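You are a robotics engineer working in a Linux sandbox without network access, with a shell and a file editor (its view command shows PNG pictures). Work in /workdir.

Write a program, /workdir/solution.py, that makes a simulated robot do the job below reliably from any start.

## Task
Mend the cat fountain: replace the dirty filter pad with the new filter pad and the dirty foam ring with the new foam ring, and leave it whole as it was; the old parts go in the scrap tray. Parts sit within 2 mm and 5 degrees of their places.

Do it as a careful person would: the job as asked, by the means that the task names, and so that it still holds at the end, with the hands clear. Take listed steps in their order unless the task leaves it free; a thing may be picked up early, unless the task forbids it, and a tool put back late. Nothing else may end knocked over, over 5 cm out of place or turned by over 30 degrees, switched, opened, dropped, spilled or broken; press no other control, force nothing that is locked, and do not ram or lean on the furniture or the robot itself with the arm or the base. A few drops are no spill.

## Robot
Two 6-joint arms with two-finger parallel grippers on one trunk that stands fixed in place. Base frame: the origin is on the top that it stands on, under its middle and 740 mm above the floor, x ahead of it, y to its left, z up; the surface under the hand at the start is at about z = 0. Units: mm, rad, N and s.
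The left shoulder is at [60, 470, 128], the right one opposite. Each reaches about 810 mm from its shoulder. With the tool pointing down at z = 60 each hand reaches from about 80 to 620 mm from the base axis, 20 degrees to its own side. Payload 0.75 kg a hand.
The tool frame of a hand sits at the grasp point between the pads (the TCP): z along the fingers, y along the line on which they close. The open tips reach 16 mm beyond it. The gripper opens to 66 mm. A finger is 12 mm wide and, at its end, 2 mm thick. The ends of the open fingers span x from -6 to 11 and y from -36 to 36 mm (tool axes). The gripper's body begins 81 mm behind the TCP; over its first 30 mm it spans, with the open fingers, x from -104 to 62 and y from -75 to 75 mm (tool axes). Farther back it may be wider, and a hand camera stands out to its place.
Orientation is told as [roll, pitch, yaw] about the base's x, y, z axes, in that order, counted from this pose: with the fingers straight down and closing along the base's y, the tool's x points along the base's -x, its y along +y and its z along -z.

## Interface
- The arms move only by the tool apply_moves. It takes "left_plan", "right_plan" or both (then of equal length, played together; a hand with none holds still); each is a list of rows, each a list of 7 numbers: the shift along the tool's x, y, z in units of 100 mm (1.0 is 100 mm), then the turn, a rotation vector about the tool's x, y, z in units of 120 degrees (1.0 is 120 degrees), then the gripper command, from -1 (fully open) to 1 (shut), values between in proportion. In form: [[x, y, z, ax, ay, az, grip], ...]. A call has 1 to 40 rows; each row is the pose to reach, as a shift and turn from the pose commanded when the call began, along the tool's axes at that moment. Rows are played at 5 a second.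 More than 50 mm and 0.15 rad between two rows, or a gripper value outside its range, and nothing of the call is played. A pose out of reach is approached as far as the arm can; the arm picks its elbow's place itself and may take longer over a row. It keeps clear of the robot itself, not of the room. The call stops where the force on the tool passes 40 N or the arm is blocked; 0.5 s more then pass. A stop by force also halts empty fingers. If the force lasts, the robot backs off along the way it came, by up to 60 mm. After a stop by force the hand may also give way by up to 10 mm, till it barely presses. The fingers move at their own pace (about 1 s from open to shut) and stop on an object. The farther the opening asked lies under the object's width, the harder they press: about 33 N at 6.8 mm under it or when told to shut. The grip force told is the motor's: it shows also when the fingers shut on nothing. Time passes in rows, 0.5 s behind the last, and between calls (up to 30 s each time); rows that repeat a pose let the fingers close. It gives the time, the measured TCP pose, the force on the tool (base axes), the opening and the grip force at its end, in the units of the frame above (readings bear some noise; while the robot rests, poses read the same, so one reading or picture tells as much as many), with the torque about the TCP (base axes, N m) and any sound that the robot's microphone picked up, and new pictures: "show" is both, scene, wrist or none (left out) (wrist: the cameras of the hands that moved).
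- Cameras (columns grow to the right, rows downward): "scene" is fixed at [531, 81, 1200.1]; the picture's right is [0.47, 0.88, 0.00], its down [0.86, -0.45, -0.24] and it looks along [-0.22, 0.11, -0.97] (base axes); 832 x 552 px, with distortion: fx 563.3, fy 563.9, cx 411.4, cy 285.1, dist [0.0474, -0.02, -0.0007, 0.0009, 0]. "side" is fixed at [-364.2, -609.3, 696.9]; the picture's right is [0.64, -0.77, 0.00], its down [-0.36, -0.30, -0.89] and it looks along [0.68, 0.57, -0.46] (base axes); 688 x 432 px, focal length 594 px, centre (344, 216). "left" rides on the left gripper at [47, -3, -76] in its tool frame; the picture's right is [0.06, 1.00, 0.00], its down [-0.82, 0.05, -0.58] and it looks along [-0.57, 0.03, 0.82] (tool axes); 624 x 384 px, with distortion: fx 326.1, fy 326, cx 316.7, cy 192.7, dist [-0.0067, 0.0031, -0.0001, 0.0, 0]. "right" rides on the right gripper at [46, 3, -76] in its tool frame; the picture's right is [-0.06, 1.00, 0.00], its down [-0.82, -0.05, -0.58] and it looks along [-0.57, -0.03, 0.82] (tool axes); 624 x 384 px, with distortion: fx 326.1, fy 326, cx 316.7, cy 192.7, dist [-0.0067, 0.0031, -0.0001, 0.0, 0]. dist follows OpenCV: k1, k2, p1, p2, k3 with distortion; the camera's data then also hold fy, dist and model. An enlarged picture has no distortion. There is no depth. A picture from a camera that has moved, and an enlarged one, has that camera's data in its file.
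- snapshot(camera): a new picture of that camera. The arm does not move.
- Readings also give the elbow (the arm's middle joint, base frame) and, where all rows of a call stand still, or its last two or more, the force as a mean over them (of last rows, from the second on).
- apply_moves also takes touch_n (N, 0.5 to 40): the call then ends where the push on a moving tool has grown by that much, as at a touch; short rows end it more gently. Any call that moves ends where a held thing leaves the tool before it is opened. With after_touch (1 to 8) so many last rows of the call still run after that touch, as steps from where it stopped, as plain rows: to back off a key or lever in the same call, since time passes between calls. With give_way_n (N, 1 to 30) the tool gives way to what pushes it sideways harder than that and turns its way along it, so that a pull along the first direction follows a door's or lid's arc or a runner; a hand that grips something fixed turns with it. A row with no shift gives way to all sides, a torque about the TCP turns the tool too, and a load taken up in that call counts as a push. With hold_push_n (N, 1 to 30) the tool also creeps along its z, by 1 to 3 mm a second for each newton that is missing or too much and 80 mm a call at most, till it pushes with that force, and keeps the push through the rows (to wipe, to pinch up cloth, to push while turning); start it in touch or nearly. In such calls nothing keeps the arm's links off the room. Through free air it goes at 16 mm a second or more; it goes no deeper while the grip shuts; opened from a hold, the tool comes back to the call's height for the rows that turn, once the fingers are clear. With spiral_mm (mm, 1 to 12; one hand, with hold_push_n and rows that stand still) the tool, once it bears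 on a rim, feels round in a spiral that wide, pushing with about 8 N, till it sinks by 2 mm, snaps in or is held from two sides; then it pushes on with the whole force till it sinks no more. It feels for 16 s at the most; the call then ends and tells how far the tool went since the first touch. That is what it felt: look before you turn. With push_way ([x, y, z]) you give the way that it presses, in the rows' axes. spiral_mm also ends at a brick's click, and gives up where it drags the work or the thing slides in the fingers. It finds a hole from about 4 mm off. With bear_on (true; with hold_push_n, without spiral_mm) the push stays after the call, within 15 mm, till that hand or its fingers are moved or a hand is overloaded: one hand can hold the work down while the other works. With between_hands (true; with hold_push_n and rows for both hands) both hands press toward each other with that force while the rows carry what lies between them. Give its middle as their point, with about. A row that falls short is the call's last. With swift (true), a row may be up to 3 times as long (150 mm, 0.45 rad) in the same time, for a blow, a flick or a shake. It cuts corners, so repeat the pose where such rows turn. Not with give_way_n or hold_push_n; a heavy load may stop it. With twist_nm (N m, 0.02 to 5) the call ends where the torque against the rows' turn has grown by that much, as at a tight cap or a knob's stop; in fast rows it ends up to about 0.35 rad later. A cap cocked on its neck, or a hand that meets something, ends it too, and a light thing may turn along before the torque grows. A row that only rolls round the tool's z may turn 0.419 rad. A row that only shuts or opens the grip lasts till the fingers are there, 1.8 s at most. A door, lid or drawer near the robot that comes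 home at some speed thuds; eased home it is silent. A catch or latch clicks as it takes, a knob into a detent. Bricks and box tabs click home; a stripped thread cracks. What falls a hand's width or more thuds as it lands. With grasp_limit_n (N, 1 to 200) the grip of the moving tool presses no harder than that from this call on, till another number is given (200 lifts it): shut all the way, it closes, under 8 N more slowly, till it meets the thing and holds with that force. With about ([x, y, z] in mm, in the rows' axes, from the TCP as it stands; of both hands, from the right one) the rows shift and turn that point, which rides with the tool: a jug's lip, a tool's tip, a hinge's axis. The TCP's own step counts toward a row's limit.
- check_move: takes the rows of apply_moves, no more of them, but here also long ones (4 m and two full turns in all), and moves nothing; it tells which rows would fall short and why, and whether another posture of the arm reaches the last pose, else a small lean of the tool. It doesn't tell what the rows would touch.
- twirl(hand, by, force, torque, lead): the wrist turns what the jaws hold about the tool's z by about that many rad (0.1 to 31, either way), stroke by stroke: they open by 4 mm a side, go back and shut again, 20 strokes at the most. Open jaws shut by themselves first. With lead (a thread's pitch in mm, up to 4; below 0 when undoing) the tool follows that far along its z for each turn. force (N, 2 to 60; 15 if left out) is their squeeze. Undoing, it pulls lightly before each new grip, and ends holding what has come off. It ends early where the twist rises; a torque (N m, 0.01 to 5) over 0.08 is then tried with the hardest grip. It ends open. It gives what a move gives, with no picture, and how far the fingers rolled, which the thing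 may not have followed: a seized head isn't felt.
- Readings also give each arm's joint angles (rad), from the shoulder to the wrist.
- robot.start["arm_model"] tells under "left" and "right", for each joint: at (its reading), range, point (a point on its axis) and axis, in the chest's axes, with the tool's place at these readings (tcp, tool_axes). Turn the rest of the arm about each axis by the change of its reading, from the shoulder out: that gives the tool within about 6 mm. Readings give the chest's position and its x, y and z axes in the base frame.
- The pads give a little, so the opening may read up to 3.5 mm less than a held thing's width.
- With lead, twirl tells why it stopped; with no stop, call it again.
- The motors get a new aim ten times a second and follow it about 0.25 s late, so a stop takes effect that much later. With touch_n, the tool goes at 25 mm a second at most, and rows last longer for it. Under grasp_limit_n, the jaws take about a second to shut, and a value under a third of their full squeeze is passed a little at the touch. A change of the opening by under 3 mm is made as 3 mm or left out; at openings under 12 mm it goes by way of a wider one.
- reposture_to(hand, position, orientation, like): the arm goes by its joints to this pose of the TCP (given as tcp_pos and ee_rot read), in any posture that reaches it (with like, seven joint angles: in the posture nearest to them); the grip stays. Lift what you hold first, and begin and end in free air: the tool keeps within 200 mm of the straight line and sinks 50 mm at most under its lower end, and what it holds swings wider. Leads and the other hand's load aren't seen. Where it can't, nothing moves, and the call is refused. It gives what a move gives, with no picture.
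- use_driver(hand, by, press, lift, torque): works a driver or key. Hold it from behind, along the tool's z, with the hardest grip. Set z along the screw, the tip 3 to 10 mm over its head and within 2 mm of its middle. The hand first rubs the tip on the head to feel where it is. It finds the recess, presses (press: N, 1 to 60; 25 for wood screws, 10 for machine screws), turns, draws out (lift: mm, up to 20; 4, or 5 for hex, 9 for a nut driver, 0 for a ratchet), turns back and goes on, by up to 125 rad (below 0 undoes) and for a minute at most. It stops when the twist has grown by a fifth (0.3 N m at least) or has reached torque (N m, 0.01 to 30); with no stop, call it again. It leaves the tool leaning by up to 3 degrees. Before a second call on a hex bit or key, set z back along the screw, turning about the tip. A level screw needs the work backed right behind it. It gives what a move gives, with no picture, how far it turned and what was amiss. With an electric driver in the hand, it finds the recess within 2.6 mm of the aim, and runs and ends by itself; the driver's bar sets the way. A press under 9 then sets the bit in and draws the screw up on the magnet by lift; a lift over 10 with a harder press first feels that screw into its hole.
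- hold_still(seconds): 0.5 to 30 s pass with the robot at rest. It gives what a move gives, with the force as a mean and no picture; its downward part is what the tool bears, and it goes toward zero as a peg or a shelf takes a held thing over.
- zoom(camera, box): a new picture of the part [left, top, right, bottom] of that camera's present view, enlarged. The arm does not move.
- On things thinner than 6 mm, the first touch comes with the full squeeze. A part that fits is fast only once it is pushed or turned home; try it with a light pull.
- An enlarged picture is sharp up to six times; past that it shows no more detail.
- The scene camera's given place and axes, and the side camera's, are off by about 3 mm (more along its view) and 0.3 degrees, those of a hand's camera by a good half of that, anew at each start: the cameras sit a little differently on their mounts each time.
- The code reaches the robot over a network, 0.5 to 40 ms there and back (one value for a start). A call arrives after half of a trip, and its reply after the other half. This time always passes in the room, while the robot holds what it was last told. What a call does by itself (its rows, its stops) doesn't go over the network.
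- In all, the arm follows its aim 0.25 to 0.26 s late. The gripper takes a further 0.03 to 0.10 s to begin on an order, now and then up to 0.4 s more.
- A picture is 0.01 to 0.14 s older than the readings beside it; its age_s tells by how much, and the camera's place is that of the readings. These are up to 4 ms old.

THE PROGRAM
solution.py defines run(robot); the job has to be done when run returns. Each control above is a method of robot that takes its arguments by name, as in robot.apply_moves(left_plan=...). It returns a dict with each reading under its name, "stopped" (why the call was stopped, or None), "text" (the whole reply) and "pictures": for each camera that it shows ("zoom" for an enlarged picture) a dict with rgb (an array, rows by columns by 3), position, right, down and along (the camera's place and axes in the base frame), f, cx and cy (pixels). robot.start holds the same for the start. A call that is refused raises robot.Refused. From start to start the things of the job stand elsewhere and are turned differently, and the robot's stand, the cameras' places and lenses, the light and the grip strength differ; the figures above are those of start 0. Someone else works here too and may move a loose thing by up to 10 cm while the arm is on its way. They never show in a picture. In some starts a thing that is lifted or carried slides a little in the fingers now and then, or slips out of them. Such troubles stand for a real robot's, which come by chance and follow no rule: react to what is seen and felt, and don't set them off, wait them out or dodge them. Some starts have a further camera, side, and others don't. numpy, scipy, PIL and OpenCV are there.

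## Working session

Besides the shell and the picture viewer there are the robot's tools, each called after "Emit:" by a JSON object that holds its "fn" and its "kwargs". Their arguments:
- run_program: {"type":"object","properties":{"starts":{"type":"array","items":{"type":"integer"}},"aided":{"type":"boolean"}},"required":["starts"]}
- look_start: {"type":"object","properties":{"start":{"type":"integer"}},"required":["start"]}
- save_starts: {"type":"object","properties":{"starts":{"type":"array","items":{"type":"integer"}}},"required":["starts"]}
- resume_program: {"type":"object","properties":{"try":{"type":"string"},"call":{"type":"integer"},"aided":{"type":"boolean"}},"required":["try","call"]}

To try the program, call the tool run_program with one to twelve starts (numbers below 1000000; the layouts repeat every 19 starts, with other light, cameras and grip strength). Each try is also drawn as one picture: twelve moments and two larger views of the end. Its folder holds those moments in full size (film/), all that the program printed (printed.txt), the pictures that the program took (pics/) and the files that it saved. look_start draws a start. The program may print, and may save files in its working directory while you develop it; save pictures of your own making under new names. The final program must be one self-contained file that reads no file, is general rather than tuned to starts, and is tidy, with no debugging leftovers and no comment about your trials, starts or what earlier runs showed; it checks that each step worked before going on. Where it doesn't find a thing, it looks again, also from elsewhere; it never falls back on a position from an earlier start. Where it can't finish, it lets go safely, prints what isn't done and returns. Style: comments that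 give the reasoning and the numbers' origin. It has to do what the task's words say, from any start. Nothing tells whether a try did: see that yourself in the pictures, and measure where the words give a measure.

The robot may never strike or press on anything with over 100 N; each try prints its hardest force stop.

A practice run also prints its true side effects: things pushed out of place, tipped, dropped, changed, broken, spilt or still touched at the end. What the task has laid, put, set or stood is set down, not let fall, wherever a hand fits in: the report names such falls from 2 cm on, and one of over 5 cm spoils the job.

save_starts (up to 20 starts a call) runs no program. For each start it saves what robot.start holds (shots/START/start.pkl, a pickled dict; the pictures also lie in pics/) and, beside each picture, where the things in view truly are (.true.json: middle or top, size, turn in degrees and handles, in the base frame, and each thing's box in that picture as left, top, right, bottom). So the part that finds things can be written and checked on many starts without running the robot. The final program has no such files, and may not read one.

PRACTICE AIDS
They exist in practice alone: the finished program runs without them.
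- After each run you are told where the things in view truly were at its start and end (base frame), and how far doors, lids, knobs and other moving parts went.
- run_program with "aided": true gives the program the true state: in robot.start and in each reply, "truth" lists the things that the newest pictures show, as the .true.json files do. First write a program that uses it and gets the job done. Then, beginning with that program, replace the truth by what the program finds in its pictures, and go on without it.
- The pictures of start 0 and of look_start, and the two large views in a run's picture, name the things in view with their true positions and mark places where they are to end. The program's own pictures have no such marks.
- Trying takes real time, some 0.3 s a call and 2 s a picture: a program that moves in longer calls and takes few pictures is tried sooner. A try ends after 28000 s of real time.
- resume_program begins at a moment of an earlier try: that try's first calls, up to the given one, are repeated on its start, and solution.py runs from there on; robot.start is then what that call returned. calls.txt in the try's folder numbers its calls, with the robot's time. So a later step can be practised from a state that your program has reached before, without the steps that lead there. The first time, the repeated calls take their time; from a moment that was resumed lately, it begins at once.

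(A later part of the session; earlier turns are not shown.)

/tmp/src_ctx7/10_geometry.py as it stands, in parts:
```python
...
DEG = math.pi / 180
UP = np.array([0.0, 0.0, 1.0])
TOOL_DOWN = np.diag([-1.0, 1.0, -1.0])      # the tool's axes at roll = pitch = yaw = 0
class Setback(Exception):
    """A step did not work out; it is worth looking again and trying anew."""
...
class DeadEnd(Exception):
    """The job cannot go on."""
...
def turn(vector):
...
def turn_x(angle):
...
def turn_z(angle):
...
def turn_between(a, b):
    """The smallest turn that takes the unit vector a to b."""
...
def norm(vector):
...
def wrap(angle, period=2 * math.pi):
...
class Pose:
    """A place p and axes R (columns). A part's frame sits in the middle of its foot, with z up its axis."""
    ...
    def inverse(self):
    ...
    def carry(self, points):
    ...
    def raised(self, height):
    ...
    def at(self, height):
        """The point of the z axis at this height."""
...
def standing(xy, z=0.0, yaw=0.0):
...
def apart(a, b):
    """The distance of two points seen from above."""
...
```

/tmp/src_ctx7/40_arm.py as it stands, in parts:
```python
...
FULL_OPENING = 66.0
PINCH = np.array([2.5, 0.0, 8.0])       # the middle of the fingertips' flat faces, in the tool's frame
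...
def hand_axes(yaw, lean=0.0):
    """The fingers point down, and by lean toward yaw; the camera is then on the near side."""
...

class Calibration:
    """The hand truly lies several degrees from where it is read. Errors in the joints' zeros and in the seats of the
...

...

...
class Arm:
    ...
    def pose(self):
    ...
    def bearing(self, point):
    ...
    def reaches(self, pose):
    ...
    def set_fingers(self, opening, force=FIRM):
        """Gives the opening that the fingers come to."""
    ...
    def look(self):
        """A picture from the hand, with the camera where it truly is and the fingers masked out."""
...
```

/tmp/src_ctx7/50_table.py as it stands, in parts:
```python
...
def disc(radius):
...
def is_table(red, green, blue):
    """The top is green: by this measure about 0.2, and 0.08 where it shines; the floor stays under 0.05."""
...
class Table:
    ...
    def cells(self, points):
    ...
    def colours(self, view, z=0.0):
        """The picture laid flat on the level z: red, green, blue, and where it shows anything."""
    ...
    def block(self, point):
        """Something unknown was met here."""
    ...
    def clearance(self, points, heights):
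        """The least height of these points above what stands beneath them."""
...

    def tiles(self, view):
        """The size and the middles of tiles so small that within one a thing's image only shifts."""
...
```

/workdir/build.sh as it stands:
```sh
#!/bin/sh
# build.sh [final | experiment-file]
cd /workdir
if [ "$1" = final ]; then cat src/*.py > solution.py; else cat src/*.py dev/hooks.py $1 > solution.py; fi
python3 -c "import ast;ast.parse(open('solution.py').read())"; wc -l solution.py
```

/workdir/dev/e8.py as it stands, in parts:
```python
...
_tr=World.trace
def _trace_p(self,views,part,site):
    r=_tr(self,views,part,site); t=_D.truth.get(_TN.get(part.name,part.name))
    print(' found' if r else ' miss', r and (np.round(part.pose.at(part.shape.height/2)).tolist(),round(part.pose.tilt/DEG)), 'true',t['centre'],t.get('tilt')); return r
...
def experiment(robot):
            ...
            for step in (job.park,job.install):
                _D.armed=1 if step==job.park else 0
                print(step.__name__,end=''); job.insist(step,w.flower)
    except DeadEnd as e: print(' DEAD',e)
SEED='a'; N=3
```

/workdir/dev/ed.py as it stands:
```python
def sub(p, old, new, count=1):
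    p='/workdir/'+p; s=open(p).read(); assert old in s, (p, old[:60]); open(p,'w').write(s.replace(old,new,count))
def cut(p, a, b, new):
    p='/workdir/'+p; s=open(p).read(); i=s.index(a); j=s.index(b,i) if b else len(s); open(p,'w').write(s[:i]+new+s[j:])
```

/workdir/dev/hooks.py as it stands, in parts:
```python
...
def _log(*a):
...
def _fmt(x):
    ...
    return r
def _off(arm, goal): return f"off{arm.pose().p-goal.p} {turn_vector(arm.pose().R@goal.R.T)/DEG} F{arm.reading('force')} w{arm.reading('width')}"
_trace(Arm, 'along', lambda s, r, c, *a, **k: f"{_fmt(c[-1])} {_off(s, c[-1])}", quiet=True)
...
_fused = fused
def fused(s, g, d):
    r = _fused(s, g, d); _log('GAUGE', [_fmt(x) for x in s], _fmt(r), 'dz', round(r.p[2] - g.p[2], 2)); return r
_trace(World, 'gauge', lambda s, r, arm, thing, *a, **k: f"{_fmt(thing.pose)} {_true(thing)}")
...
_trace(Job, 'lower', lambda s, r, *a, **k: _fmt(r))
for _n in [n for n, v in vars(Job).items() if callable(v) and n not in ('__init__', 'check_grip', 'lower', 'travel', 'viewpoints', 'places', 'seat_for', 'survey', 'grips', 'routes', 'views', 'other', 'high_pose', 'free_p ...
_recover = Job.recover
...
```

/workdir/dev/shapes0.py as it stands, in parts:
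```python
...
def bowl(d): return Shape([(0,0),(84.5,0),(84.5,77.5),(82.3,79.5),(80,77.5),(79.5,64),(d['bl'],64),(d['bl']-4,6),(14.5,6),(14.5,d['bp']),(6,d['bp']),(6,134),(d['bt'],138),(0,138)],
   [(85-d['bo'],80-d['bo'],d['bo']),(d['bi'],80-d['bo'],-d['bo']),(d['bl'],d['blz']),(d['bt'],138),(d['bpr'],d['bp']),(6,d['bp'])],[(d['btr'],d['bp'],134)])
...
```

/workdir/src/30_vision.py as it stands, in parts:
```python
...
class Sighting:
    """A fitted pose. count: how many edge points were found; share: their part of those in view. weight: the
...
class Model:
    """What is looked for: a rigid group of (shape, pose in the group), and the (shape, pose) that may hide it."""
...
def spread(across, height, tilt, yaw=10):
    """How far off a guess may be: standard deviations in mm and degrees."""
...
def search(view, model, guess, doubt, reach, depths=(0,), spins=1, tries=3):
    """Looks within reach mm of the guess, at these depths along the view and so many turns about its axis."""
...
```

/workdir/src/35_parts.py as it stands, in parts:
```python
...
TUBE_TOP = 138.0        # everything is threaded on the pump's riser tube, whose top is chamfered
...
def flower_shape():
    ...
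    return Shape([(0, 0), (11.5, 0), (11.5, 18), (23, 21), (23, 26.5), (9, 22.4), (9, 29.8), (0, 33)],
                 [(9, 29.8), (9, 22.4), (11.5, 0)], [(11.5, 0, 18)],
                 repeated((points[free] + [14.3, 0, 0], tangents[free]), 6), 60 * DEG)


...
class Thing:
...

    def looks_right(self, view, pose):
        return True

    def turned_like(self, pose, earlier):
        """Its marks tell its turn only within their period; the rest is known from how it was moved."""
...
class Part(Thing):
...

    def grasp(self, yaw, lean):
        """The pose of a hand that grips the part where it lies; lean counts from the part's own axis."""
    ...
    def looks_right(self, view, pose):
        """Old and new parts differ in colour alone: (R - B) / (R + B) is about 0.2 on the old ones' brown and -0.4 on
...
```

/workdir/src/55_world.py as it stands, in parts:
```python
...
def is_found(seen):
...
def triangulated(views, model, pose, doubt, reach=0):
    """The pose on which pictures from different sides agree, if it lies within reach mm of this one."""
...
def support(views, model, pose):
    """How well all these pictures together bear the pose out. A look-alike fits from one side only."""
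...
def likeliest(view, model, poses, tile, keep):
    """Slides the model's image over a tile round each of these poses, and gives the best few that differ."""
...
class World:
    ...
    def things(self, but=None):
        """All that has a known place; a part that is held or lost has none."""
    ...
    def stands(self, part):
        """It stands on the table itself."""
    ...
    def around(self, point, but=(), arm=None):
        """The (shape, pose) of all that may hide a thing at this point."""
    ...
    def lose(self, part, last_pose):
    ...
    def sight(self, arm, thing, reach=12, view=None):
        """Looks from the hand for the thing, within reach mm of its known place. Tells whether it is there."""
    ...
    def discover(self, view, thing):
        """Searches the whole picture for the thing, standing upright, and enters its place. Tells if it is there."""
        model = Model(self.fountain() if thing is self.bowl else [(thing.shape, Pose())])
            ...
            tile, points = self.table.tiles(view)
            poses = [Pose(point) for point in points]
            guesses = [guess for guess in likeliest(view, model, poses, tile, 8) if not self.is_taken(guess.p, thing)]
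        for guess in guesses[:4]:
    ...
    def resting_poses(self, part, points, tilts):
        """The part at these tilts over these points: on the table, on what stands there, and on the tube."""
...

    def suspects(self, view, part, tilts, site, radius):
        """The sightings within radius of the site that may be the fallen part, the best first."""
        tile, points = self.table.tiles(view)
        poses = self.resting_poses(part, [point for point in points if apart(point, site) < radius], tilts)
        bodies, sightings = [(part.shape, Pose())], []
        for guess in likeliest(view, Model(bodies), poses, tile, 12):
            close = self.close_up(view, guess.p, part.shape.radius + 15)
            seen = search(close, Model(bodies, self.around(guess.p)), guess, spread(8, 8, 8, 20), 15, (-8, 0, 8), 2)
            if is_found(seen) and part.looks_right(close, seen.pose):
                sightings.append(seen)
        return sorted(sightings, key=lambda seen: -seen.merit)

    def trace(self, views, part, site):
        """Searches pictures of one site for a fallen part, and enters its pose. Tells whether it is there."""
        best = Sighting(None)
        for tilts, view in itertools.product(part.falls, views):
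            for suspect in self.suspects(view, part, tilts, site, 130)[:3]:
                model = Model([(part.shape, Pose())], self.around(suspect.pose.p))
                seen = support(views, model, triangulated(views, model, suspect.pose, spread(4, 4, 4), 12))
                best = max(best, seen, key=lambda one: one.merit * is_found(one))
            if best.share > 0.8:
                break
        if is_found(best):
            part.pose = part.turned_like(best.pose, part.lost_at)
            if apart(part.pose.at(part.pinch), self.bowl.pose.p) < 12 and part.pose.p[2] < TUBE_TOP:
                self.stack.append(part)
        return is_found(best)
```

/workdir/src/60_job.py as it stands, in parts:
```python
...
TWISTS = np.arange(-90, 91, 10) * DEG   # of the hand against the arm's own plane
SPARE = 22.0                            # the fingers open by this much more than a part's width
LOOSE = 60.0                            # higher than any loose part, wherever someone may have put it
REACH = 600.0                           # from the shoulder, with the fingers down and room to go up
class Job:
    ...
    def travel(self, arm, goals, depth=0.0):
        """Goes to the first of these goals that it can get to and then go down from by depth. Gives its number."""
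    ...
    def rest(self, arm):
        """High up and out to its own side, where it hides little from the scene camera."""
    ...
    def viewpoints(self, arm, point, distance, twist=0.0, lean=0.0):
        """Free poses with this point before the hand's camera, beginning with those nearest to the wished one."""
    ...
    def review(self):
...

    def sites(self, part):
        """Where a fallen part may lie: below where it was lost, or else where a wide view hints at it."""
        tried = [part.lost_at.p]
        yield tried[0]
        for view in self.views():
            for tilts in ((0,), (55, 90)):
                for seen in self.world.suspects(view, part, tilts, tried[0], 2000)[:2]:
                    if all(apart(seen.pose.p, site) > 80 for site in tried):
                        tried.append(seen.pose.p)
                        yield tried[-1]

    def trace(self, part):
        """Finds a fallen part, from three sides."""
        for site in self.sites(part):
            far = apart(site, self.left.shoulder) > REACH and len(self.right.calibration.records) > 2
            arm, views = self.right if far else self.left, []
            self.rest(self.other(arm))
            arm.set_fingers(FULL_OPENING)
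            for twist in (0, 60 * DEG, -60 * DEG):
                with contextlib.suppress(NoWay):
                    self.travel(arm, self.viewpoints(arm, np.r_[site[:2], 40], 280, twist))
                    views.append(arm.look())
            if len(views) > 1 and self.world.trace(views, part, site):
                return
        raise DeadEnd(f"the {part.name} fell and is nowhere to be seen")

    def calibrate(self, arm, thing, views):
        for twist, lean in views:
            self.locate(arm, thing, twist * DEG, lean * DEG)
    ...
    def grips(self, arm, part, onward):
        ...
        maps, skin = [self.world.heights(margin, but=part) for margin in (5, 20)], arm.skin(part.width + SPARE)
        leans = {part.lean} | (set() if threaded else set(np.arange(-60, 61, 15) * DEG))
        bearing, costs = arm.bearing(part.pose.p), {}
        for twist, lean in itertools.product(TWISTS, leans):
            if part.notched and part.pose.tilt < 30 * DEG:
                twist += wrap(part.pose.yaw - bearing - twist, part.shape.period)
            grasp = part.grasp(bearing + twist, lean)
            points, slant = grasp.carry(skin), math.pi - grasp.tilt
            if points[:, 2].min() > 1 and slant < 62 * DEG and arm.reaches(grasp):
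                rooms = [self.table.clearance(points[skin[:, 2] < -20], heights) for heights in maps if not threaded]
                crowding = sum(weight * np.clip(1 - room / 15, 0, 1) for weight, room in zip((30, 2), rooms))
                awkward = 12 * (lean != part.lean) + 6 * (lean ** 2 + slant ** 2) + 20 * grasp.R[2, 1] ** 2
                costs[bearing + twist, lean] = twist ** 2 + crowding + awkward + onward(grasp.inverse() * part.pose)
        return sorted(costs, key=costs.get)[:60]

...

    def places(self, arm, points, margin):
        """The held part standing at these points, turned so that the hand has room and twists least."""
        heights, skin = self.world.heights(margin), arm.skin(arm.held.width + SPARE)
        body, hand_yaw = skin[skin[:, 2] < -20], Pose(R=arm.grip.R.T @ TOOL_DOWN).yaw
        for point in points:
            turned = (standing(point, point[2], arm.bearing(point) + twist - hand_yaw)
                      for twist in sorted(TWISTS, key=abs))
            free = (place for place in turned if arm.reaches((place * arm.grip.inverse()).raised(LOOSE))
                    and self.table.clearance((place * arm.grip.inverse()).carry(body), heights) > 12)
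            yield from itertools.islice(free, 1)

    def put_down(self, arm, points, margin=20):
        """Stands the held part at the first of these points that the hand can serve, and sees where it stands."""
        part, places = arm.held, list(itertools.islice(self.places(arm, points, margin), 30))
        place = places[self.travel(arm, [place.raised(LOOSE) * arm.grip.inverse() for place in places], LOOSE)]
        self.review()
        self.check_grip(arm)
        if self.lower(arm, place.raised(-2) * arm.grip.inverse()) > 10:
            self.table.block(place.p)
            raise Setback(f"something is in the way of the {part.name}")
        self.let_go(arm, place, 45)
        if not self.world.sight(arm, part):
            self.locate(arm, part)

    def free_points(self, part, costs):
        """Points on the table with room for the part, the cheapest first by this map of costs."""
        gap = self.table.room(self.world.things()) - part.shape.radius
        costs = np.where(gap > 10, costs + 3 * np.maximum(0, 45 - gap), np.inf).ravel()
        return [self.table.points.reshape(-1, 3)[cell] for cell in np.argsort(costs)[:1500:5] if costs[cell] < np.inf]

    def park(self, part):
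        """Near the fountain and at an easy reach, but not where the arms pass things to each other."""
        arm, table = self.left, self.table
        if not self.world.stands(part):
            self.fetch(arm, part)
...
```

View /tmp/m.png

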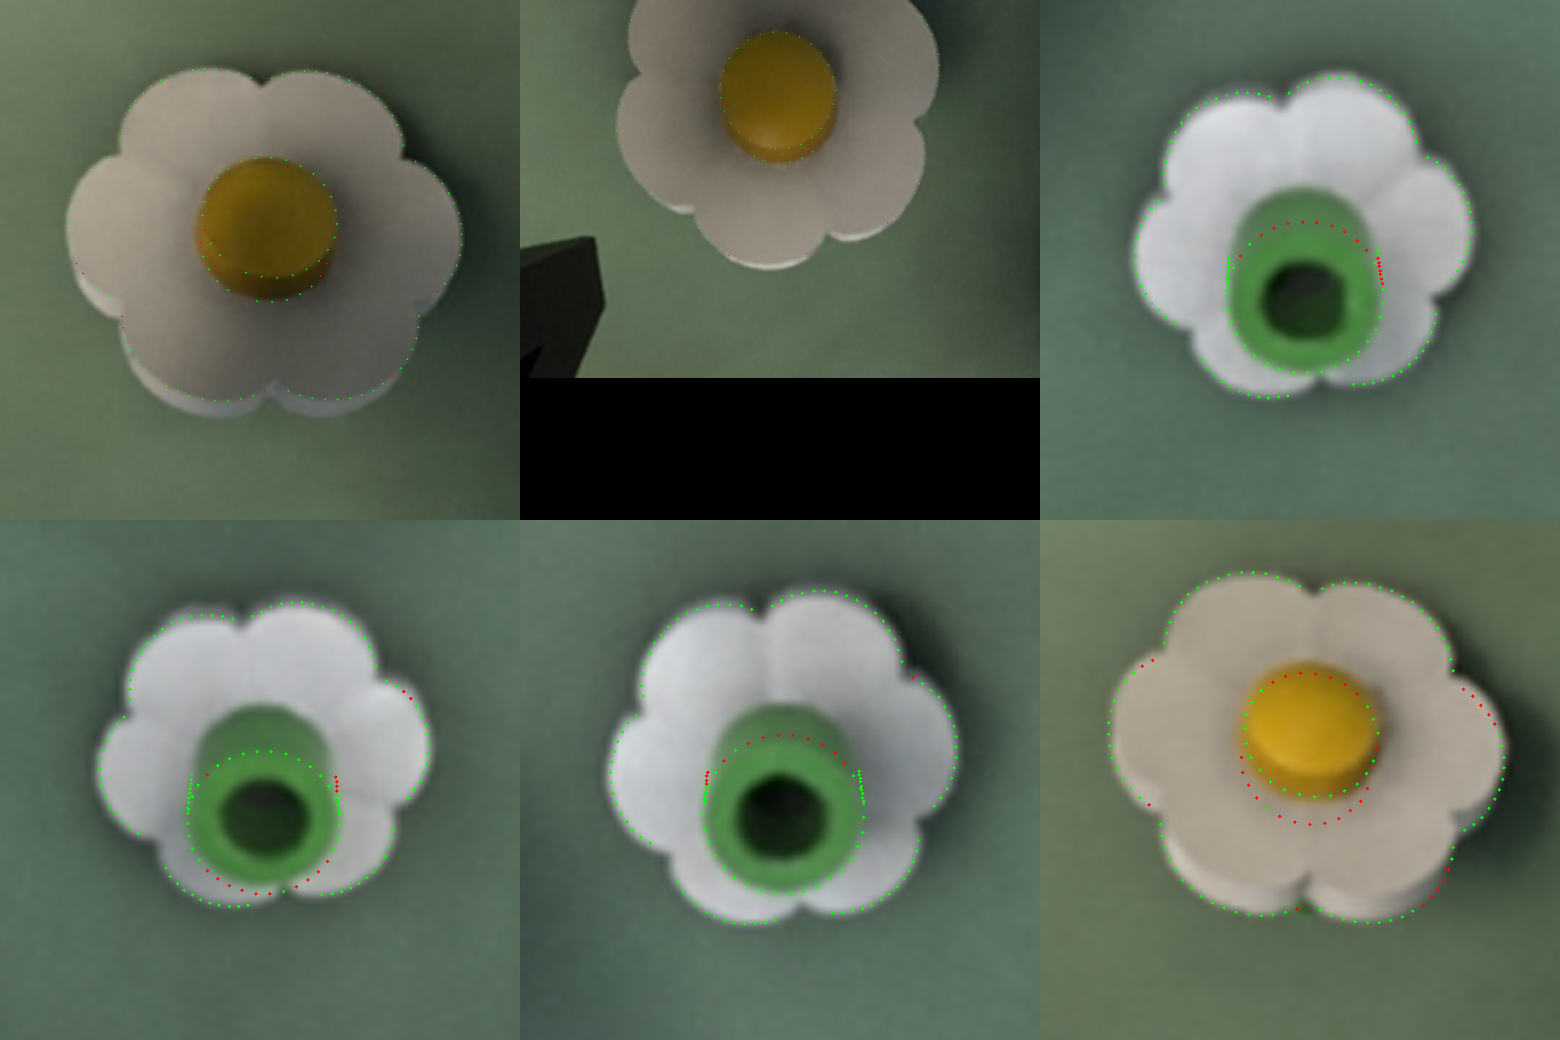

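```bash
cd /workdir; cat > /tmp/p.py <<'E'
exec(open('/workdir/dev/ed.py').read())
# ---- parts
sub('src/35_parts.py','''[(9, 29.8), (9, 22.4), (11.5, 0)], [(11.5, 0, 18)],''','''[(9, 29.8), (9, 22.4), (11.5, 0), (6.5, 0)], [(11.5, 0, 18)],''')
cut('src/35_parts.py','    def grasp(self, yaw, lean):','    def looks_right(self, view, pose):\n        """Old','''    def upper(self):
        """Its pose with z out of the end that lies uppermost."""
        return self.pose if self.pose.tilt < 100 * DEG else self.pose * Pose(R=turn_x(math.pi))

    def grasp(self, yaw, lean):
        """The pose of a hand that grips the part where it lies; lean counts from the part's own axis."""
        axes = turn_between(UP, self.upper().R[:, 2]) @ hand_axes(yaw, lean)
        return Pose(self.pose.at(self.pinch) - axes @ PINCH, axes)

    def goes_in(self, grip):
        """Whether a hand that holds it so stays clear of the tube and the bowl down to the seat."""
        axis, slide = grip.R[:, 2], grip.at(self.pinch) - PINCH
        return abs(lean_of(grip) - self.lean) < self.leeway and slide @ axis < 6 and norm(np.cross(slide, axis)) < 5

''')
sub('src/40_arm.py','''class Calibration:''','''def lean_of(grip):
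    """How far the hand leans while the part that it holds so is upright."""
    return math.atan2(-grip.R[0, 2], -grip.R[2, 2])


class Calibration:''')
# ---- world
sub('src/55_world.py','''            poses = [Pose(point) for point in points]
''','''            poses = [Pose(point) for point in points if not thing.pose or apart(point, thing.pose.p) < 250]
''')
sub('src/55_world.py','''        """Searches the whole picture for the thing, standing upright, and enters its place. Tells if it is there."""''',
'''        """Searches the picture for the thing, standing upright, and enters its place. Tells whether it is there."""''')
s=open('/workdir/src/55_world.py').read()
i=s.index('    def suspects(self')
s=s[:i]+'''    def suspects(self, view, part, tilts, site, radius):
        """Poses within radius of the site at which the picture may show the fallen part, the best first."""
        tile, points = self.table.tiles(view)
        poses = self.resting_poses(part, [point for point in points if apart(point, site) < radius], tilts)
        bodies = [(part.shape, Pose())]
        sightings = [search(view, Model(bodies, self.around(guess.p)), guess, spread(8, 8, 8, 20), 15, (-8, 0, 8), 2)
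                     for guess in likeliest(view, Model(bodies), poses, tile, 8)]
        return [seen.pose for seen in sorted(sightings, key=lambda seen: -seen.merit)
                if is_found(seen) and part.looks_right(view, seen.pose)]

    def trace(self, views, part, site, radius):
        """Searches pictures of one site for a fallen part, and enters its pose. Tells whether it is there."""
        best = Sighting(None)
        for tilts, view in itertools.product(part.falls, views):
            for suspect in self.suspects(view, part, tilts, site, radius)[:3]:
                model = Model([(part.shape, Pose())], self.around(suspect.p))
                seen = support(views, model, triangulated(views, model, suspect, spread(4, 4, 4), 12))
                if seen.share > 0.65 and seen.merit > best.merit and seen.pose.carry(part.shape.skin)[:, 2].min() > -6:
                    best = seen
            if best.share > 0.82:
                break
        if best.pose:
            part.pose = part.turned_like(best.pose, part.lost_at)
            if apart(part.pose.at(part.pinch), self.bowl.pose.p) < 12 and part.pose.p[2] < TUBE_TOP:
                self.stack.append(part)
        return bool(best.pose)
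'''
open('/workdir/src/55_world.py','w').write(s)
sub('src/50_table.py','''    def tiles(self, view):''','''    def strangers(self, view, things):
        """The middles of patches where the top was bare and now is not, and that neither these things nor the black
        robot explain. The ring, the smallest, covers 50 cells."""
        red, green, blue, shown = self.colours(view)
        covered, eye = np.zeros(shown.shape, np.uint8), view.camera.p
        for thing in things:
            rays = thing.pose.carry(thing.shape.skin) - eye
            covered[self.cells(eye - rays * eye[2] / rays[:, 2:])] = 1
        patch = shown & self.open & ~is_table(red, green, blue) & (np.maximum(red, blue) > 75)
        patch &= cv2.dilate(covered, disc(3)) == 0
        _, _, sizes, middles = cv2.connectedComponentsWithStats(patch.astype(np.uint8))
        return list(self.CORNER + self.CELL * middles[1:, ::-1][sizes[1:, cv2.CC_STAT_AREA] > 20])

    def tiles(self, view):''')
# ---- job
cut('src/60_job.py','    def sites(self, part):','    def calibrate(','''    def sites(self, part):
        """Where a fallen part may lie, as (middle, radius): where something new shows on the table, or else on the
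        fountain or in the tray, below where it was lost."""
        lost, tried = part.lost_at.p, []
        for view in self.views():
            for site in sorted(self.table.strangers(view, self.world.things()), key=lambda site: apart(site, lost))[:3]:
                if apart(site, lost) < 400 and all(apart(site, other) > 50 for other in tried):
                    tried.append(site)
                    yield site, 30 + 0.7 * part.shape.radius
            if view.joints is None:
                yield lost, 130

    def trace(self, part):
        """Finds a fallen part. Each site is looked at from three sides."""
        for site, radius in self.sites(part):
            far = apart(site, self.left.shoulder) > REACH and len(self.right.calibration.records) > 2
            arm, views = self.right if far else self.left, []
            self.rest(self.other(arm))
            arm.set_fingers(FULL_OPENING)
            for twist in (0, 60 * DEG, -60 * DEG):
                with contextlib.suppress(NoWay):
                    self.travel(arm, self.viewpoints(arm, np.r_[site[:2], 30], 150 + radius, twist))
                    views.append(arm.look())
            if len(views) > 1 and self.world.trace(views, part, site, radius):
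                return
        raise DeadEnd(f"the {part.name} fell and is nowhere to be seen")

''')
sub('src/60_job.py','''        leans = {part.lean} | (set() if threaded else set(np.arange(-60, 61, 15) * DEG))
''','''        leans = {part.lean} | (set() if threaded else set(np.arange(-60, 61, 10) * DEG))
''')
sub('src/60_job.py','''            if part.notched and part.pose.tilt < 30 * DEG:
                twist += wrap(part.pose.yaw - bearing - twist, part.shape.period)
            grasp = part.grasp(bearing + twist, lean)
            points, slant = grasp.carry(skin), math.pi - grasp.tilt
''','''            if part.notched and part.upper().tilt < 30 * DEG:
                twist += wrap(part.upper().yaw - bearing - twist, part.shape.period)
            grasp = part.grasp(bearing + twist, lean)
            grip, points, slant = grasp.inverse() * part.pose, grasp.carry(skin), math.pi - grasp.tilt
''')
sub('src/60_job.py','''                awkward = 12 * (lean != part.lean) + 6 * (lean ** 2 + slant ** 2) + 20 * grasp.R[2, 1] ** 2
                costs[bearing + twist, lean] = twist ** 2 + crowding + awkward + onward(grasp.inverse() * part.pose)
''','''                askew = 12 * (abs(lean_of(grip) - part.lean) > DEG) + 6 * (lean_of(grip) ** 2 + slant ** 2)
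                costs[bearing + twist, lean] = twist ** 2 + crowding + askew + 20 * grasp.R[2, 1] ** 2 + onward(grip)
''')
cut('src/60_job.py','    def places(self, arm, points, margin):','    def free_points(','''    def places(self, arm, points, margin):
        """The held part standing at these points, turned so that the hand has room and twists least. One that was
        found on its head cannot be stood: it is turned as far as the hand can lean, 12 mm over the table."""
        part, lean, lying = arm.held, lean_of(arm.grip), Pose()
        if abs(lean) > 100 * DEG:
            lying = Pose(R=turn(arm.grip.R[1] * (lean - (60 if lean > 0 else -48) * DEG)))
            lying = lying.raised(12 - lying.carry(part.shape.skin)[:, 2].min())
        heights, skin = self.world.heights(margin), arm.skin(part.width + SPARE)
        body, tool = skin[skin[:, 2] < -20], lying * arm.grip.inverse()
        hand_yaw = Pose(R=tool.R @ TOOL_DOWN).yaw
        for point in points:
            turned = (standing(point, point[2], arm.bearing(point) + twist - hand_yaw)
                      for twist in sorted(TWISTS, key=abs))
            free = (place * lying for place in turned if arm.reaches((place * tool).raised(LOOSE))
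                    and self.table.clearance((place * tool).carry(body), heights) > 12)
            yield from itertools.islice(free, 1)

    def put_down(self, arm, points, margin=20):
        """Stands the held part at the first of these points that the hand can serve, and sees where it stands."""
        part, places = arm.held, list(itertools.islice(self.places(arm, points, margin), 30))
        place = places[self.travel(arm, [place.raised(LOOSE) * arm.grip.inverse() for place in places], LOOSE)]
        self.review()
        self.check_grip(arm)
        if self.lower(arm, place.raised(-2) * arm.grip.inverse()) > 10:
            self.table.block(place.p)
            raise Setback(f"something is in the way of the {part.name}")
        self.let_go(arm, place, 45)
        if place.tilt > DEG:
            self.world.lose(part, place)
            raise Setback(f"the {part.name} has toppled onto its side")
        if not self.world.sight(arm, part):
            self.locate(arm, part)

''')
E
python3 /tmp/p.py; cat > /tmp/a.py <<'E'
exec(open('/workdir/dev/core.py').read())
for lean in (130,-140):
    grip=Pose(R=hand_axes(0.3,lean*DEG)).inverse()*Pose(R=turn_z(1.0)); l=lean_of(grip)
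    for sgn in (1,-1):
        lying=Pose(R=turn(sgn*grip.R[1]*(l-(60 if l>0 else -48)*DEG))); tool=lying*grip.inverse()
        print(lean,l/DEG,sgn,lying.tilt/DEG,180-tool.tilt/DEG, lean_of(tool.inverse())/DEG)
E
python3 /tmp/a.py
```

```text
130 130.0 1 70.00000000000001 59.999999999999986 59.99999999999999
130 130.0 -1 70.00000000000001 160.0 -160.0
-140 -140.0 1 91.99999999999997 48.00000000000003 -48.000000000000014
-140 -140.0 -1 91.99999999999997 128.00000000000003 128.00000000000006
```

```bash
cd /workdir; python3 - <<'E'
exec(open('/workdir/dev/ed.py').read())
sub('dev/e8.py','def _trace_p(self,views,part,site):\n    r=_tr(self,views,part,site)','def _trace_p(self,views,part,site,radius):\n    r=_tr(self,views,part,site,radius)')
sub('dev/e8.py',"_D.armed=1 if step==job.park else 0","_D.armed=0")
sub('dev/e8.py',"SEED='a'; N=3","SEED='a'; N=2")
sub('dev/hooks.py',"r = _fused(s, g, d); _log('GAUGE'","s = list(s); r = _fused(s, g, d); s and _log('GAUGE'")
sub('dev/hooks.py',"def _off(arm, goal)","_support = support\ndef support(*a):\n    r = _support(*a); _log('SUPPORT', _fmt(r)); return r\ndef _off(arm, goal)")
sub('dev/hooks.py',"'free_points', 'tray_points', 'undone')","'free_points', 'tray_points', 'undone', 'sites')")
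E
./build.sh dev/e8.py
```

```text
2094 solution.py
```

Emit:
{"fn": "run_program", "kwargs": {"starts": [30,31,32,33,34,35], "aided": true}}

```text
start 30: the program ran to its end; ended at 216 s after 173 calls; force stops 0; side effects: none; picture: runs/037_start30/film.png
truly, at the start (base frame, mm): cat fountain bowl middle [251.0, 158.0, 69.0], turned -73.0 degrees; foam ring middle [412.0, 284.0, 13.0], turned -31.0 degrees; filter pad middle [293.0, 468.0, 11.0], turned 32.0 degrees; steel dome middle [251.0, 158.0, 98.0], turned -73.0 degrees; flower spout middle [251.0, 158.0, 139.0], turned -73.0 degrees; scrap tray top [440.0, -120.0, 4.0], turned -90.0 degrees; leaflet middle [590.0, 307.0, 133.0], turned -86.0 degrees
truly, at the end (base frame, mm): cat fountain bowl middle [251.0, 158.0, 69.0], turned -73.0 degrees; foam ring middle [412.0, 284.0, 13.0], turned -31.0 degrees; filter pad middle [293.0, 468.0, 11.0], turned 32.0 degrees; steel dome middle [252.0, 158.0, 98.0], turned -73.0 degrees; flower spout middle [82.0, 121.0, 19.0], turned -52.0 degrees; scrap tray top [440.0, -120.0, 4.0], turned -90.0 degrees
park found ([80.0, 118.0, 17.0], 52) true [82.0, 121.0, 19.0] 52
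 DEAD the left arm has no way there
calls 173 time 216 cpu 34

start 31: the program ran to its end; ended at 290 s after 215 calls; force stops 0; side effects: none; picture: runs/037_start31/film.png
truly, at the start (base frame, mm): cat fountain bowl middle [111.0, 142.0, 69.0], turned -90.0 degrees; foam ring middle [296.0, 122.0, 13.0], turned 169.0 degrees; filter pad middle [225.0, 388.0, 11.0], turned -109.0 degrees; steel dome middle [111.0, 142.0, 98.0], turned -90.0 degrees; flower spout middle [111.0, 142.0, 139.0], turned -90.0 degrees; scrap tray top [340.0, -120.0, 4.0], turned -90.0 degrees; leaflet middle [486.0, 259.0, 133.0], turned -91.0 degrees
truly, at the end (base frame, mm): cat fountain bowl middle [111.0, 142.0, 69.0], turned -90.0 degrees; foam ring middle [252.0, 106.0, 13.0], turned -149.0 degrees; filter pad middle [225.0, 388.0, 11.0], turned -109.0 degrees; steel dome middle [110.0, 142.0, 98.0], turned -90.0 degrees; flower spout middle [302.0, 122.0, 17.0], turned -162.0 degrees; scrap tray top [340.0, -120.0, 4.0], turned -90.0 degrees; leaflet middle [487.0, 259.0, 133.0], turned -91.0 degrees; scrap tray middle [340.0, -120.0, 15.0], turned -90.0 degrees
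park found ([220.0, 189.0, 16.0], 1) true [230.0, 195.0, 17.0] 0
install found ([292.0, 114.0, 15.0], 177) true [302.0, 122.0, 17.0] 180
 DEAD the left arm has no way there
calls 215 time 290 cpu 114

start 32: the program ran to its end; ended at 277 s after 187 calls; force stops 8, the hardest at 42 N; side effects: none; picture: runs/037_start32/film.png
truly, at the start (base frame, mm): cat fountain bowl middle [194.0, 215.0, 69.0], turned -79.0 degrees; foam ring middle [444.0, 179.0, 13.0], turned -128.0 degrees; filter pad middle [344.0, 414.0, 11.0], turned 89.0 degrees; steel dome middle [194.0, 215.0, 98.0], turned -79.0 degrees; flower spout middle [194.0, 215.0, 139.0], turned -79.0 degrees; scrap tray top [440.0, -120.0, 4.0], turned -90.0 degrees
truly, at the end (base frame, mm): cat fountain bowl middle [194.0, 215.0, 69.0], turned -79.0 degrees; foam ring middle [444.0, 179.0, 13.0], turned -128.0 degrees; filter pad middle [344.0, 414.0, 11.0], turned 89.0 degrees; steel dome middle [193.0, 215.0, 98.0], turned -79.0 degrees; flower spout middle [310.0, 216.0, 19.0], turned -23.0 degrees; scrap tray top [440.0, -120.0, 4.0], turned -90.0 degrees; leaflet middle [597.0, 257.0, 133.0], turned -90.0 degrees; scrap tray middle [440.0, -120.0, 15.0], turned -90.0 degrees
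park found ([306.0, 219.0, 19.0], 52) true [310.0, 216.0, 19.0] 52
 DEAD the left arm was stopped: stopped in row 17 (left hand): the force on the tool passed its limit at 41 N (the readings are from after the stop); the commanded pose is now the measured one
calls 187 time 277 cpu 62

start 33: the program ran to its end; ended at 470 s after 277 calls; force stops 0; side effects: none; picture: runs/037_start33/film.png
truly, at the start (base frame, mm): cat fountain bowl middle [185.0, 95.0, 69.0], turned -90.0 degrees; foam ring middle [213.0, 261.0, 13.0], turned -168.0 degrees; filter pad middle [283.0, 533.0, 11.0], turned 51.0 degrees; steel dome middle [185.0, 95.0, 98.0], turned -90.0 degrees; flower spout middle [185.0, 95.0, 139.0], turned -90.0 degrees; scrap tray top [390.0, -120.0, 4.0], turned -90.0 degrees; leaflet middle [540.0, 243.0, 133.0], turned -91.0 degrees
truly, at the end (base frame, mm): cat fountain bowl middle [185.0, 95.0, 69.0], turned -90.0 degrees; foam ring middle [213.0, 261.0, 13.0], turned -168.0 degrees; filter pad middle [283.0, 533.0, 11.0], turned 51.0 degrees; steel dome middle [185.0, 95.0, 98.0], turned -91.0 degrees; flower spout middle [59.0, 55.0, 17.0], turned -48.0 degrees; scrap tray top [390.0, -120.0, 4.0], turned -90.0 degrees; scrap tray middle [390.0, -120.0, 15.0], turned -90.0 degrees
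park found ([390.0, 128.0, 18.0], 52) true [387.0, 125.0, 19.0] 52
install found ([63.0, 56.0, 16.0], 178) true [59.0, 55.0, 17.0] 180
 DEAD the left arm has no way there
calls 277 time 470 cpu 204

start 34: the program ran to its end; ended at 444 s after 251 calls; force stops 0; side effects: cf flower is still touched; picture: runs/037_start34/film.png
truly, at the start (base frame, mm): cat fountain bowl middle [204.0, 108.0, 69.0], turned -132.0 degrees; foam ring middle [283.0, 321.0, 13.0], turned 37.0 degrees; filter pad middle [266.0, 460.0, 11.0], turned -15.0 degrees; steel dome middle [204.0, 108.0, 98.0], turned -132.0 degrees; flower spout middle [204.0, 108.0, 139.0], turned -132.0 degrees; scrap tray top [440.0, -120.0, 4.0], turned -90.0 degrees; leaflet middle [568.0, 251.0, 133.0], turned -89.0 degrees
truly, at the end (base frame, mm): cat fountain bowl middle [204.0, 108.0, 69.0], turned -132.0 degrees; foam ring middle [283.0, 321.0, 13.0], turned 37.0 degrees; filter pad middle [266.0, 460.0, 11.0], turned -15.0 degrees; steel dome middle [203.0, 108.0, 98.0], turned -132.0 degrees; flower spout middle [109.0, 200.0, 80.0], turned 173.0 degrees; scrap tray top [440.0, -120.0, 4.0], turned -90.0 degrees
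park miss False true [425.0, 95.0, 17.0] 180
 found ([428.0, 97.0, 17.0], 175) true [425.0, 95.0, 17.0] 180
 miss False true [110.0, 204.0, 17.0] 180
 found ([113.0, 208.0, 18.0], 176) true [110.0, 204.0, 17.0] 180
 DEAD the left arm has no way there
calls 251 time 444 cpu 714

start 35: the program ran to its end; ended at 361 s after 249 calls; force stops 0; side effects: cf dome is still touched; picture: runs/037_start35/film.png
truly, at the start (base frame, mm): cat fountain bowl middle [185.0, 147.0, 69.0], turned -128.0 degrees; foam ring middle [340.0, 348.0, 13.0], turned 113.0 degrees; filter pad middle [401.0, 580.0, 11.0], turned 166.0 degrees; steel dome middle [185.0, 147.0, 98.0], turned -128.0 degrees; flower spout middle [185.0, 147.0, 139.0], turned -128.0 degrees; scrap tray top [440.0, -120.0, 4.0], turned -90.0 degrees; leaflet middle [604.0, 230.0, 133.0], turned -90.0 degrees
truly, at the end (base frame, mm): cat fountain bowl middle [185.0, 147.0, 69.0], turned -128.0 degrees; foam ring middle [340.0, 348.0, 13.0], turned 113.0 degrees; filter pad middle [401.0, 580.0, 11.0], turned 166.0 degrees; steel dome middle [184.0, 147.0, 98.0], turned -135.0 degrees; flower spout middle [294.0, 164.0, 19.0], turned -73.0 degrees; scrap tray top [440.0, -120.0, 4.0], turned -90.0 degrees; leaflet middle [604.0, 230.0, 133.0], turned -90.0 degrees; scrap tray middle [440.0, -120.0, 15.0], turned -90.0 degrees
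park found ([328.0, 140.0, 17.0], 0) true [331.0, 145.0, 17.0] 0
install found ([292.0, 158.0, 16.0], 43) true [294.0, 164.0, 19.0] 52
 DEAD the flower spout is no longer there
calls 249 time 361 cpu 350
```

```bash
cd /workdir; dev/lg 037_start32 118 200 'SYNC|search|GAUGE|SUPPORT|!! (pick|fetch|park|recover|rise)' | head -50 | cut -c1-170
```

```text
118 STOPPED stopped in row 18 (left hand): the force on the tool passed its limit at 41 N (the readings are from after the stop); the commanded pose is now the measured o
118 !! along Setback the left arm was stopped: stopped in row 18 (left hand): the force on the tool passed its limit at 41 N (the readings are from after the stop); the c
120 recover
120 rise left
121 along <H[304.95 206.14 124.74] lean21.9 yaw-96> off[0.52 -0.88 1.32] [-0.21 -0.19 0.41] F[-0.2 -0.4 -6.6] w65.9
121 rise right
121 park flower spout
121 fetch left flower spout
121 take_over left flower spout
121 rest right
121 pick left flower spout .
121 locate left flower spout
124 along <H[275. 253.39 141.91] lean0.0 yaw-46> off[0.89 0.09 0.02] [-0.07 0.13 0.13] F[8. -6.4 0.9] w65.9
125 sight left flower spout 20 v032
125 = True <[308.53 232. 7.45] tilt52.2 yaw58.7> true[310. 216. 19.] foot-19.0 tilt52 yaw-23.0
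126 set_fingers (74.0,) -> 65.9 gf0.1
129 STOPPED stopped in row 18 (left hand): the force on the tool passed its limit at 40 N (the readings are from after the stop); the commanded pose is now the measured o
129 !! along Setback the left arm was stopped: stopped in row 18 (left hand): the force on the tool passed its limit at 40 N (the readings are from after the stop); the c
131 recover
131 rise left
132 along <H[306.34 206.46 124.73] lean21.9 yaw-96> off[1.19 -1.65 2.94] [-0.48 -0.51 0.09] F[2.4 -2.6 -4.9] w65.9
132 rise right
132 park flower spout
132 fetch left flower spout
132 take_over left flower spout
132 rest right
132 pick left flower spout .
132 locate left flower spout
135 along <H[276.34 252.64 138.74] lean0.0 yaw-46> off[0.32 -0.36 0.37] [0.1 -0.08 0.22] F[9.1 -6.8 1.8] w65.9
136 sight left flower spout 20 v033
136 = True <[308.4 231.85 6.93] tilt51.9 yaw58.8> true[310. 216. 19.] foot-19.0 tilt52 yaw-23.0
137 set_fingers (74.0,) -> 65.9 gf0.1
140 STOPPED stopped in row 18 (left hand): the force on the tool passed its limit at 42 N (the readings are from after the stop); the commanded pose is now the measured o
140 !! along Setback the left arm was stopped: stopped in row 18 (left hand): the force on the tool passed its limit at 42 N (the readings are from after the stop); the c
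142 recover
142 rise left
143 along <H[305.62 206.74 124.83] lean21.5 yaw-97> off[0.73 -0.38 2.24] [-0.52 -0.34 0.14] F[0.2 0.2 -7.5] w65.9
143 rise right
143 park flower spout
143 fetch left flower spout
143 take_over left flower spout
143 rest right
143 pick left flower spout .
143 locate left flower spout
146 along <H[276.24 252.53 138.28] lean0.0 yaw-46> off[0.27 0.02 -0.65] [-0.04 0.18 0.01] F[6.6 -7.3 1.8] w65.9
147 sight left flower spout 20 v034
147 = True <[308.85 231.2 6.54] tilt51.7 yaw58.8> true[310. 216. 19.] foot-19.0 tilt52 yaw-23.0
148 set_fingers (74.0,) -> 65.9 gf0.0
151 STOPPED stopped in row 17 (left hand): the force on the tool passed its limit at 42 N (the readings are from after the stop); the commanded pose is now the measured o
151 !! along Setback the left arm was stopped: stopped in row 17 (left hand): the force on the tool passed its limit at 42 N (the readings are from after the stop); the c
```

```bash
cd /workdir; dev/lg 037_start35 165 260 'SYNC|search|GAUGE|!! (pick|fetch|park|recover|rise|install)|rest|take_over|fetch' | head -60 | cut -c1-170
```

```text
167 along <H[168.04 190.13 224.81] lean0.0 yaw-70> off[0.5 -1.1 0.86] [-0.39 -0.25 -0.13] F[4. -6.4 0.5] w65.9
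168 sight left fountain 20 v040
168 add True [<[181.86 141.96 74.] tilt0.2 yaw21.9> share0.88 n200] label23 cost28 n14 place[181.78 142.]
168 = True <[181.78 142. 0.] tilt0.0 yaw21.9> true[185. 147. 69.] foot0.0 tilt0 yaw-128.0
168 pick left flower spout .
168 locate left flower spout
171 along <H[267.56 197.97 135.4] lean0.0 yaw-53> off[0.06 -0.15 2.23] [-0.09 0.01 0.04] F[0.5 -1.4 4.4] w65.9
172 sight left flower spout 20 v041
172 = True <[301.5 151.25 4.42] tilt43.2 yaw88.3> true[294. 164. 19.] foot-19.0 tilt52 yaw-73.0
173 set_fingers (74.0,) -> 65.9 gf0.1
176 along <H[286.59 163.66 75.02] lean43.2 yaw-33> off[3.64 -3.54 15.25] [-2.73 -0.52 1.01] F[-4.7 4.2 16.2] w65.9
176 sight left flower spout
177 = False <[301.5 151.25 4.42] tilt43.2 yaw88.3> true[294. 164. 19.] foot-19.0 tilt52 yaw-73.0
179 recover
179 rise left
180 along <H[290.23 160.12 123.95] lean45.3 yaw-31> off[-2.48 0.37 -5.32] [0.69 0.52 -0.05] F[0.7 0.3 -6.6] w65.9
180 rise right
180 install flower spout
180 pick left flower spout .
180 locate left flower spout
183 along <H[268.1 197.8 136.13] lean0.0 yaw-53> off[-1.4 1.16 -6.22] [0.54 0.64 -0.44] F[-4.9 6.6 -4.3] w65.9
184 sight left flower spout 20 v043
184 = True <[301.51 151.32 4.83] tilt43.8 yaw88.1> true[294. 164. 19.] foot-19.0 tilt52 yaw-73.0
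185 set_fingers (74.0,) -> 65.9 gf0.1
188 along <H[286.33 163.81 75.37] lean43.8 yaw-33> off[3.41 -3.09 15.92] [-2.54 -0.86 0.76] F[-3.3 6.9 19.4] w65.5
188 sight left flower spout
189 = False <[301.51 151.32 4.83] tilt43.8 yaw88.1> true[294. 164. 19.] foot-19.0 tilt52 yaw-73.0
189 recover
189 rise left
190 along <H[289.74 160.71 125.82] lean46.0 yaw-31> off[-1.53 0.37 -4.58] [0.83 0.38 0.02] F[2.3 -0.2 -5.8] w65.9
190 rise right
190 install flower spout
190 pick left flower spout .
190 locate left flower spout
193 along <H[267.99 197.91 136.42] lean0.0 yaw-53> off[-0.52 1.22 -6.43] [1.02 0.35 -0.42] F[-4.7 7.1 -2.8] w65.9
194 sight left flower spout 20 v045
194 = True <[301.71 151.38 3.9] tilt43.1 yaw88.0> true[294. 164. 19.] foot-19.0 tilt52 yaw-73.0
195 set_fingers (74.0,) -> 65.9 gf0.0
198 along <H[286.75 163.67 74.51] lean43.1 yaw-33> off[3.22 -2.43 16.59] [-2.9 -0.9 1.06] F[-4.2 7.3 21.3] w65.5
198 sight left flower spout
199 = False <[301.71 151.38 3.9] tilt43.1 yaw88.0> true[294. 164. 19.] foot-19.0 tilt52 yaw-73.0
199 recover
199 rise left
200 along <H[289.97 161.24 124.83] lean45.6 yaw-31> off[-0.92 0.16 -4.28] [0.79 0.18 0.26] F[1.7 0.3 -6.9] w65.9
200 rise right
200 install flower spout
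200 pick left flower spout .
200 locate left flower spout
203 along <H[268.27 197.86 135.63] lean0.0 yaw-53> off[-1.16 -0.72 -8.21] [1.02 1.01 0.06] F[-5.2 6.2 -2.8] w65.9
204 sight left flower spout 20 v047
204 = True <[301.97 151.66 4.69] tilt43.8 yaw88.4> true[294. 164. 19.] foot-19.0 tilt52 yaw-73.0
205 set_fingers (74.0,) -> 65.9 gf0.0
208 along <H[286.54 163.85 75.23] lean43.8 yaw-33> off[3.16 -2.48 16.48] [-2.68 -1.1 0.98] F[-3.9 9.3 23.2] w65.1
208 sight left flower spout
209 = False <[301.97 151.66 4.69] tilt43.8 yaw88.4> true[294. 164. 19.] foot-19.0 tilt52 yaw-73.0
209 recover
209 rise left
210 along <H[289.7 161.36 127.15] lean46.3 yaw-31> off[-1.29 0.09 -3.83] [0.87 0.5 -0.16] F[1.3 0.4 -6.] w65.9
210 rise right
210 install flower spout
```

```bash
cd /workdir; dev/lg 037_start31 188 215 'SYNC|search|GAUGE|SUPPORT|!! (fetch|park|recover|rise|install)|rest|take_over|fetch' | head -24 | cut -c1-170; echo; dev/lg 037_start34 128 251 'SYNC|search|GAUGE|SUPPORT|!! (fetch|park|recover|rise|install)|rest|take_over|fetch|along|rise' | head -60 | cut -c1-170
```

```text
188 along <H[282.76 130.27 81.52] lean0.0 yaw-57> off[0.04 0.19 -1.57] [0.13 0.3 0.16] F[2.9 -4.5 -1.8] w66.0
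189 sight left flower spout 20 v044
189 = True <H[290.68 114.71 32.3] lean5.4 yaw-14> true[302. 122. 17.] foot0.0 tilt180 yaw-162.0
190 set_fingers (74.0,) -> 66.0 gf0.1
191 !! pick NoWay the left arm has no way there
191 recover
191 rise left
191 rise right
191 install flower spout
191 pick left flower spout .
191 locate left flower spout
194 along <H[283.21 130.1 81.58] lean0.0 yaw-57> off[0.17 -0.09 -0.11] [0.12 -0.07 -0.06] F[-1.5 2.5 -4.8] w66.0
195 sight left flower spout 20 v045
195 = True <H[291.1 114.03 31.14] lean5.2 yaw-14> true[302. 122. 17.] foot0.0 tilt180 yaw-162.0
196 set_fingers (74.0,) -> 66.0 gf0.1
197 !! pick NoWay the left arm has no way there
197 recover
197 rise left
197 rise right
197 install flower spout
197 pick left flower spout .
197 locate left flower spout
200 along <H[283.69 129.65 80.41] lean0.0 yaw-57> off[0.27 -0.14 -0.12] [-0.1 -0.16 -0.14] F[-0.9 1.8 2.7] w66.0
201 sight left flower spout 20 v046

131 sight left flower spout 20 v034
131 = True <H[427.17 98.73 33.27] lean1.6 yaw-163> true[425. 95. 17.] foot0.0 tilt180 yaw168.0
132 set_fingers (74.0,) -> 65.6 gf0.0
135 sight left flower spout
136 = True <H[429.11 99.3 39.52] lean2.8 yaw-162> true[425. 95. 17.] foot0.0 tilt180 yaw168.0
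141 lower left <H[426.25 98.01 24.64] lean2.8 yaw-163> [0. 0. 1.]
149 = 0.00
150 set_fingers (0, 15.0) -> 52.5 gf16.0
150 lift left flower spout -2.84
151 check_grip left
152 = grip pinch[-0.36 -0. 4.73] axis[2.9 -1.27 57.21] true[424. 98. 32.] foot15.0 tilt179 yaw168.0
152 put_down left .
155 review
156 check_grip left
157 = grip pinch[-0.39 0.02 5.03] axis[3.3 -1.23 57.19] true[86. 207. 98.] foot58.0 tilt130 yaw163.0
157 lower left <H[85.88 208.48 37.27] lean47.6 yaw-155>
166 = 0.00
166 let_go left <H[80. 205. 46.54] lean51.0 yaw-155> 45
167 set_fingers (74.0,) -> 65.9 gf0.0
168 !! put_down Setback the flower spout has toppled onto its side
170 recover
171 trace flower spout
177 set_fingers (66.0,) -> 65.9 gf0.1
189 trace (v040,v041,v042) flower spout [103.73 215.88] 46.10
189 = False None true[110. 204. 17.] foot0.0 tilt180 yaw173.0
190 set_fingers (66.0,) -> 65.9 gf0.0
202 trace (v043,v044,v045) flower spout [80. 205. 46.54] 130
202 = True <H[112.96 208.83 34.56] lean3.6 yaw24> true[110. 204. 17.] foot0.0 tilt180 yaw173.0
202 park flower spout
202 pick left flower spout .
202 locate left flower spout
206 sight left flower spout 20 v046
206 = True <H[112.89 211.41 38.77] lean4.3 yaw23> true[110. 204. 17.] foot0.0 tilt180 yaw173.0
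207 set_fingers (74.0,) -> 65.9 gf0.0
210 sight left flower spout
211 = True <H[112.93 209.49 32.04] lean3.4 yaw4> true[110. 204. 17.] foot0.0 tilt180 yaw173.0
216 lower left <H[110.46 210.53 16.67] lean42.4 yaw-36> [0. 0. 1.]
224 = 0.00
225 TRUTH flower spout [110. 204. 17.] 173.0 -> [112. 205. 17.] 173.0 tilt 180
225 set_fingers (0, 15.0) -> 52.5 gf16.4
225 lift left flower spout -0.64
226 check_grip left
227 = grip pinch[1.55 -0.03 0.58] axis[39.21 2.3 41.72] true[109. 202. 42.] foot26.0 tilt180 yaw172.0
227 put_down left .
228 !! put_down NoWay the left arm has no way there
230 recover
230 check_grip left
231 = grip pinch[1.6 -0.14 0.55] axis[39.3 2.31 41.63] true[109. 202. 43.] foot26.0 tilt180 yaw172.0
232 check_grip left
233 = grip pinch[1.44 0.02 0.6] axis[38.97 2.35 41.94] true[109. 201. 79.] foot62.0 tilt180 yaw172.0
233 park flower spout
233 put_down left .
234 !! put_down NoWay the left arm has no way there
236 recover
236 check_grip left
237 = grip pinch[1.41 0.04 0.62] axis[38.93 2.24 41.98] true[109. 201. 79.] foot62.0 tilt180 yaw172.0
237 check_grip left
238 = grip pinch[1.46 0.01 0.54] axis[38.97 2.22 41.95] true[109. 201. 79.] foot62.0 tilt180 yaw172.0
238 park flower spout
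238 put_down left .
```

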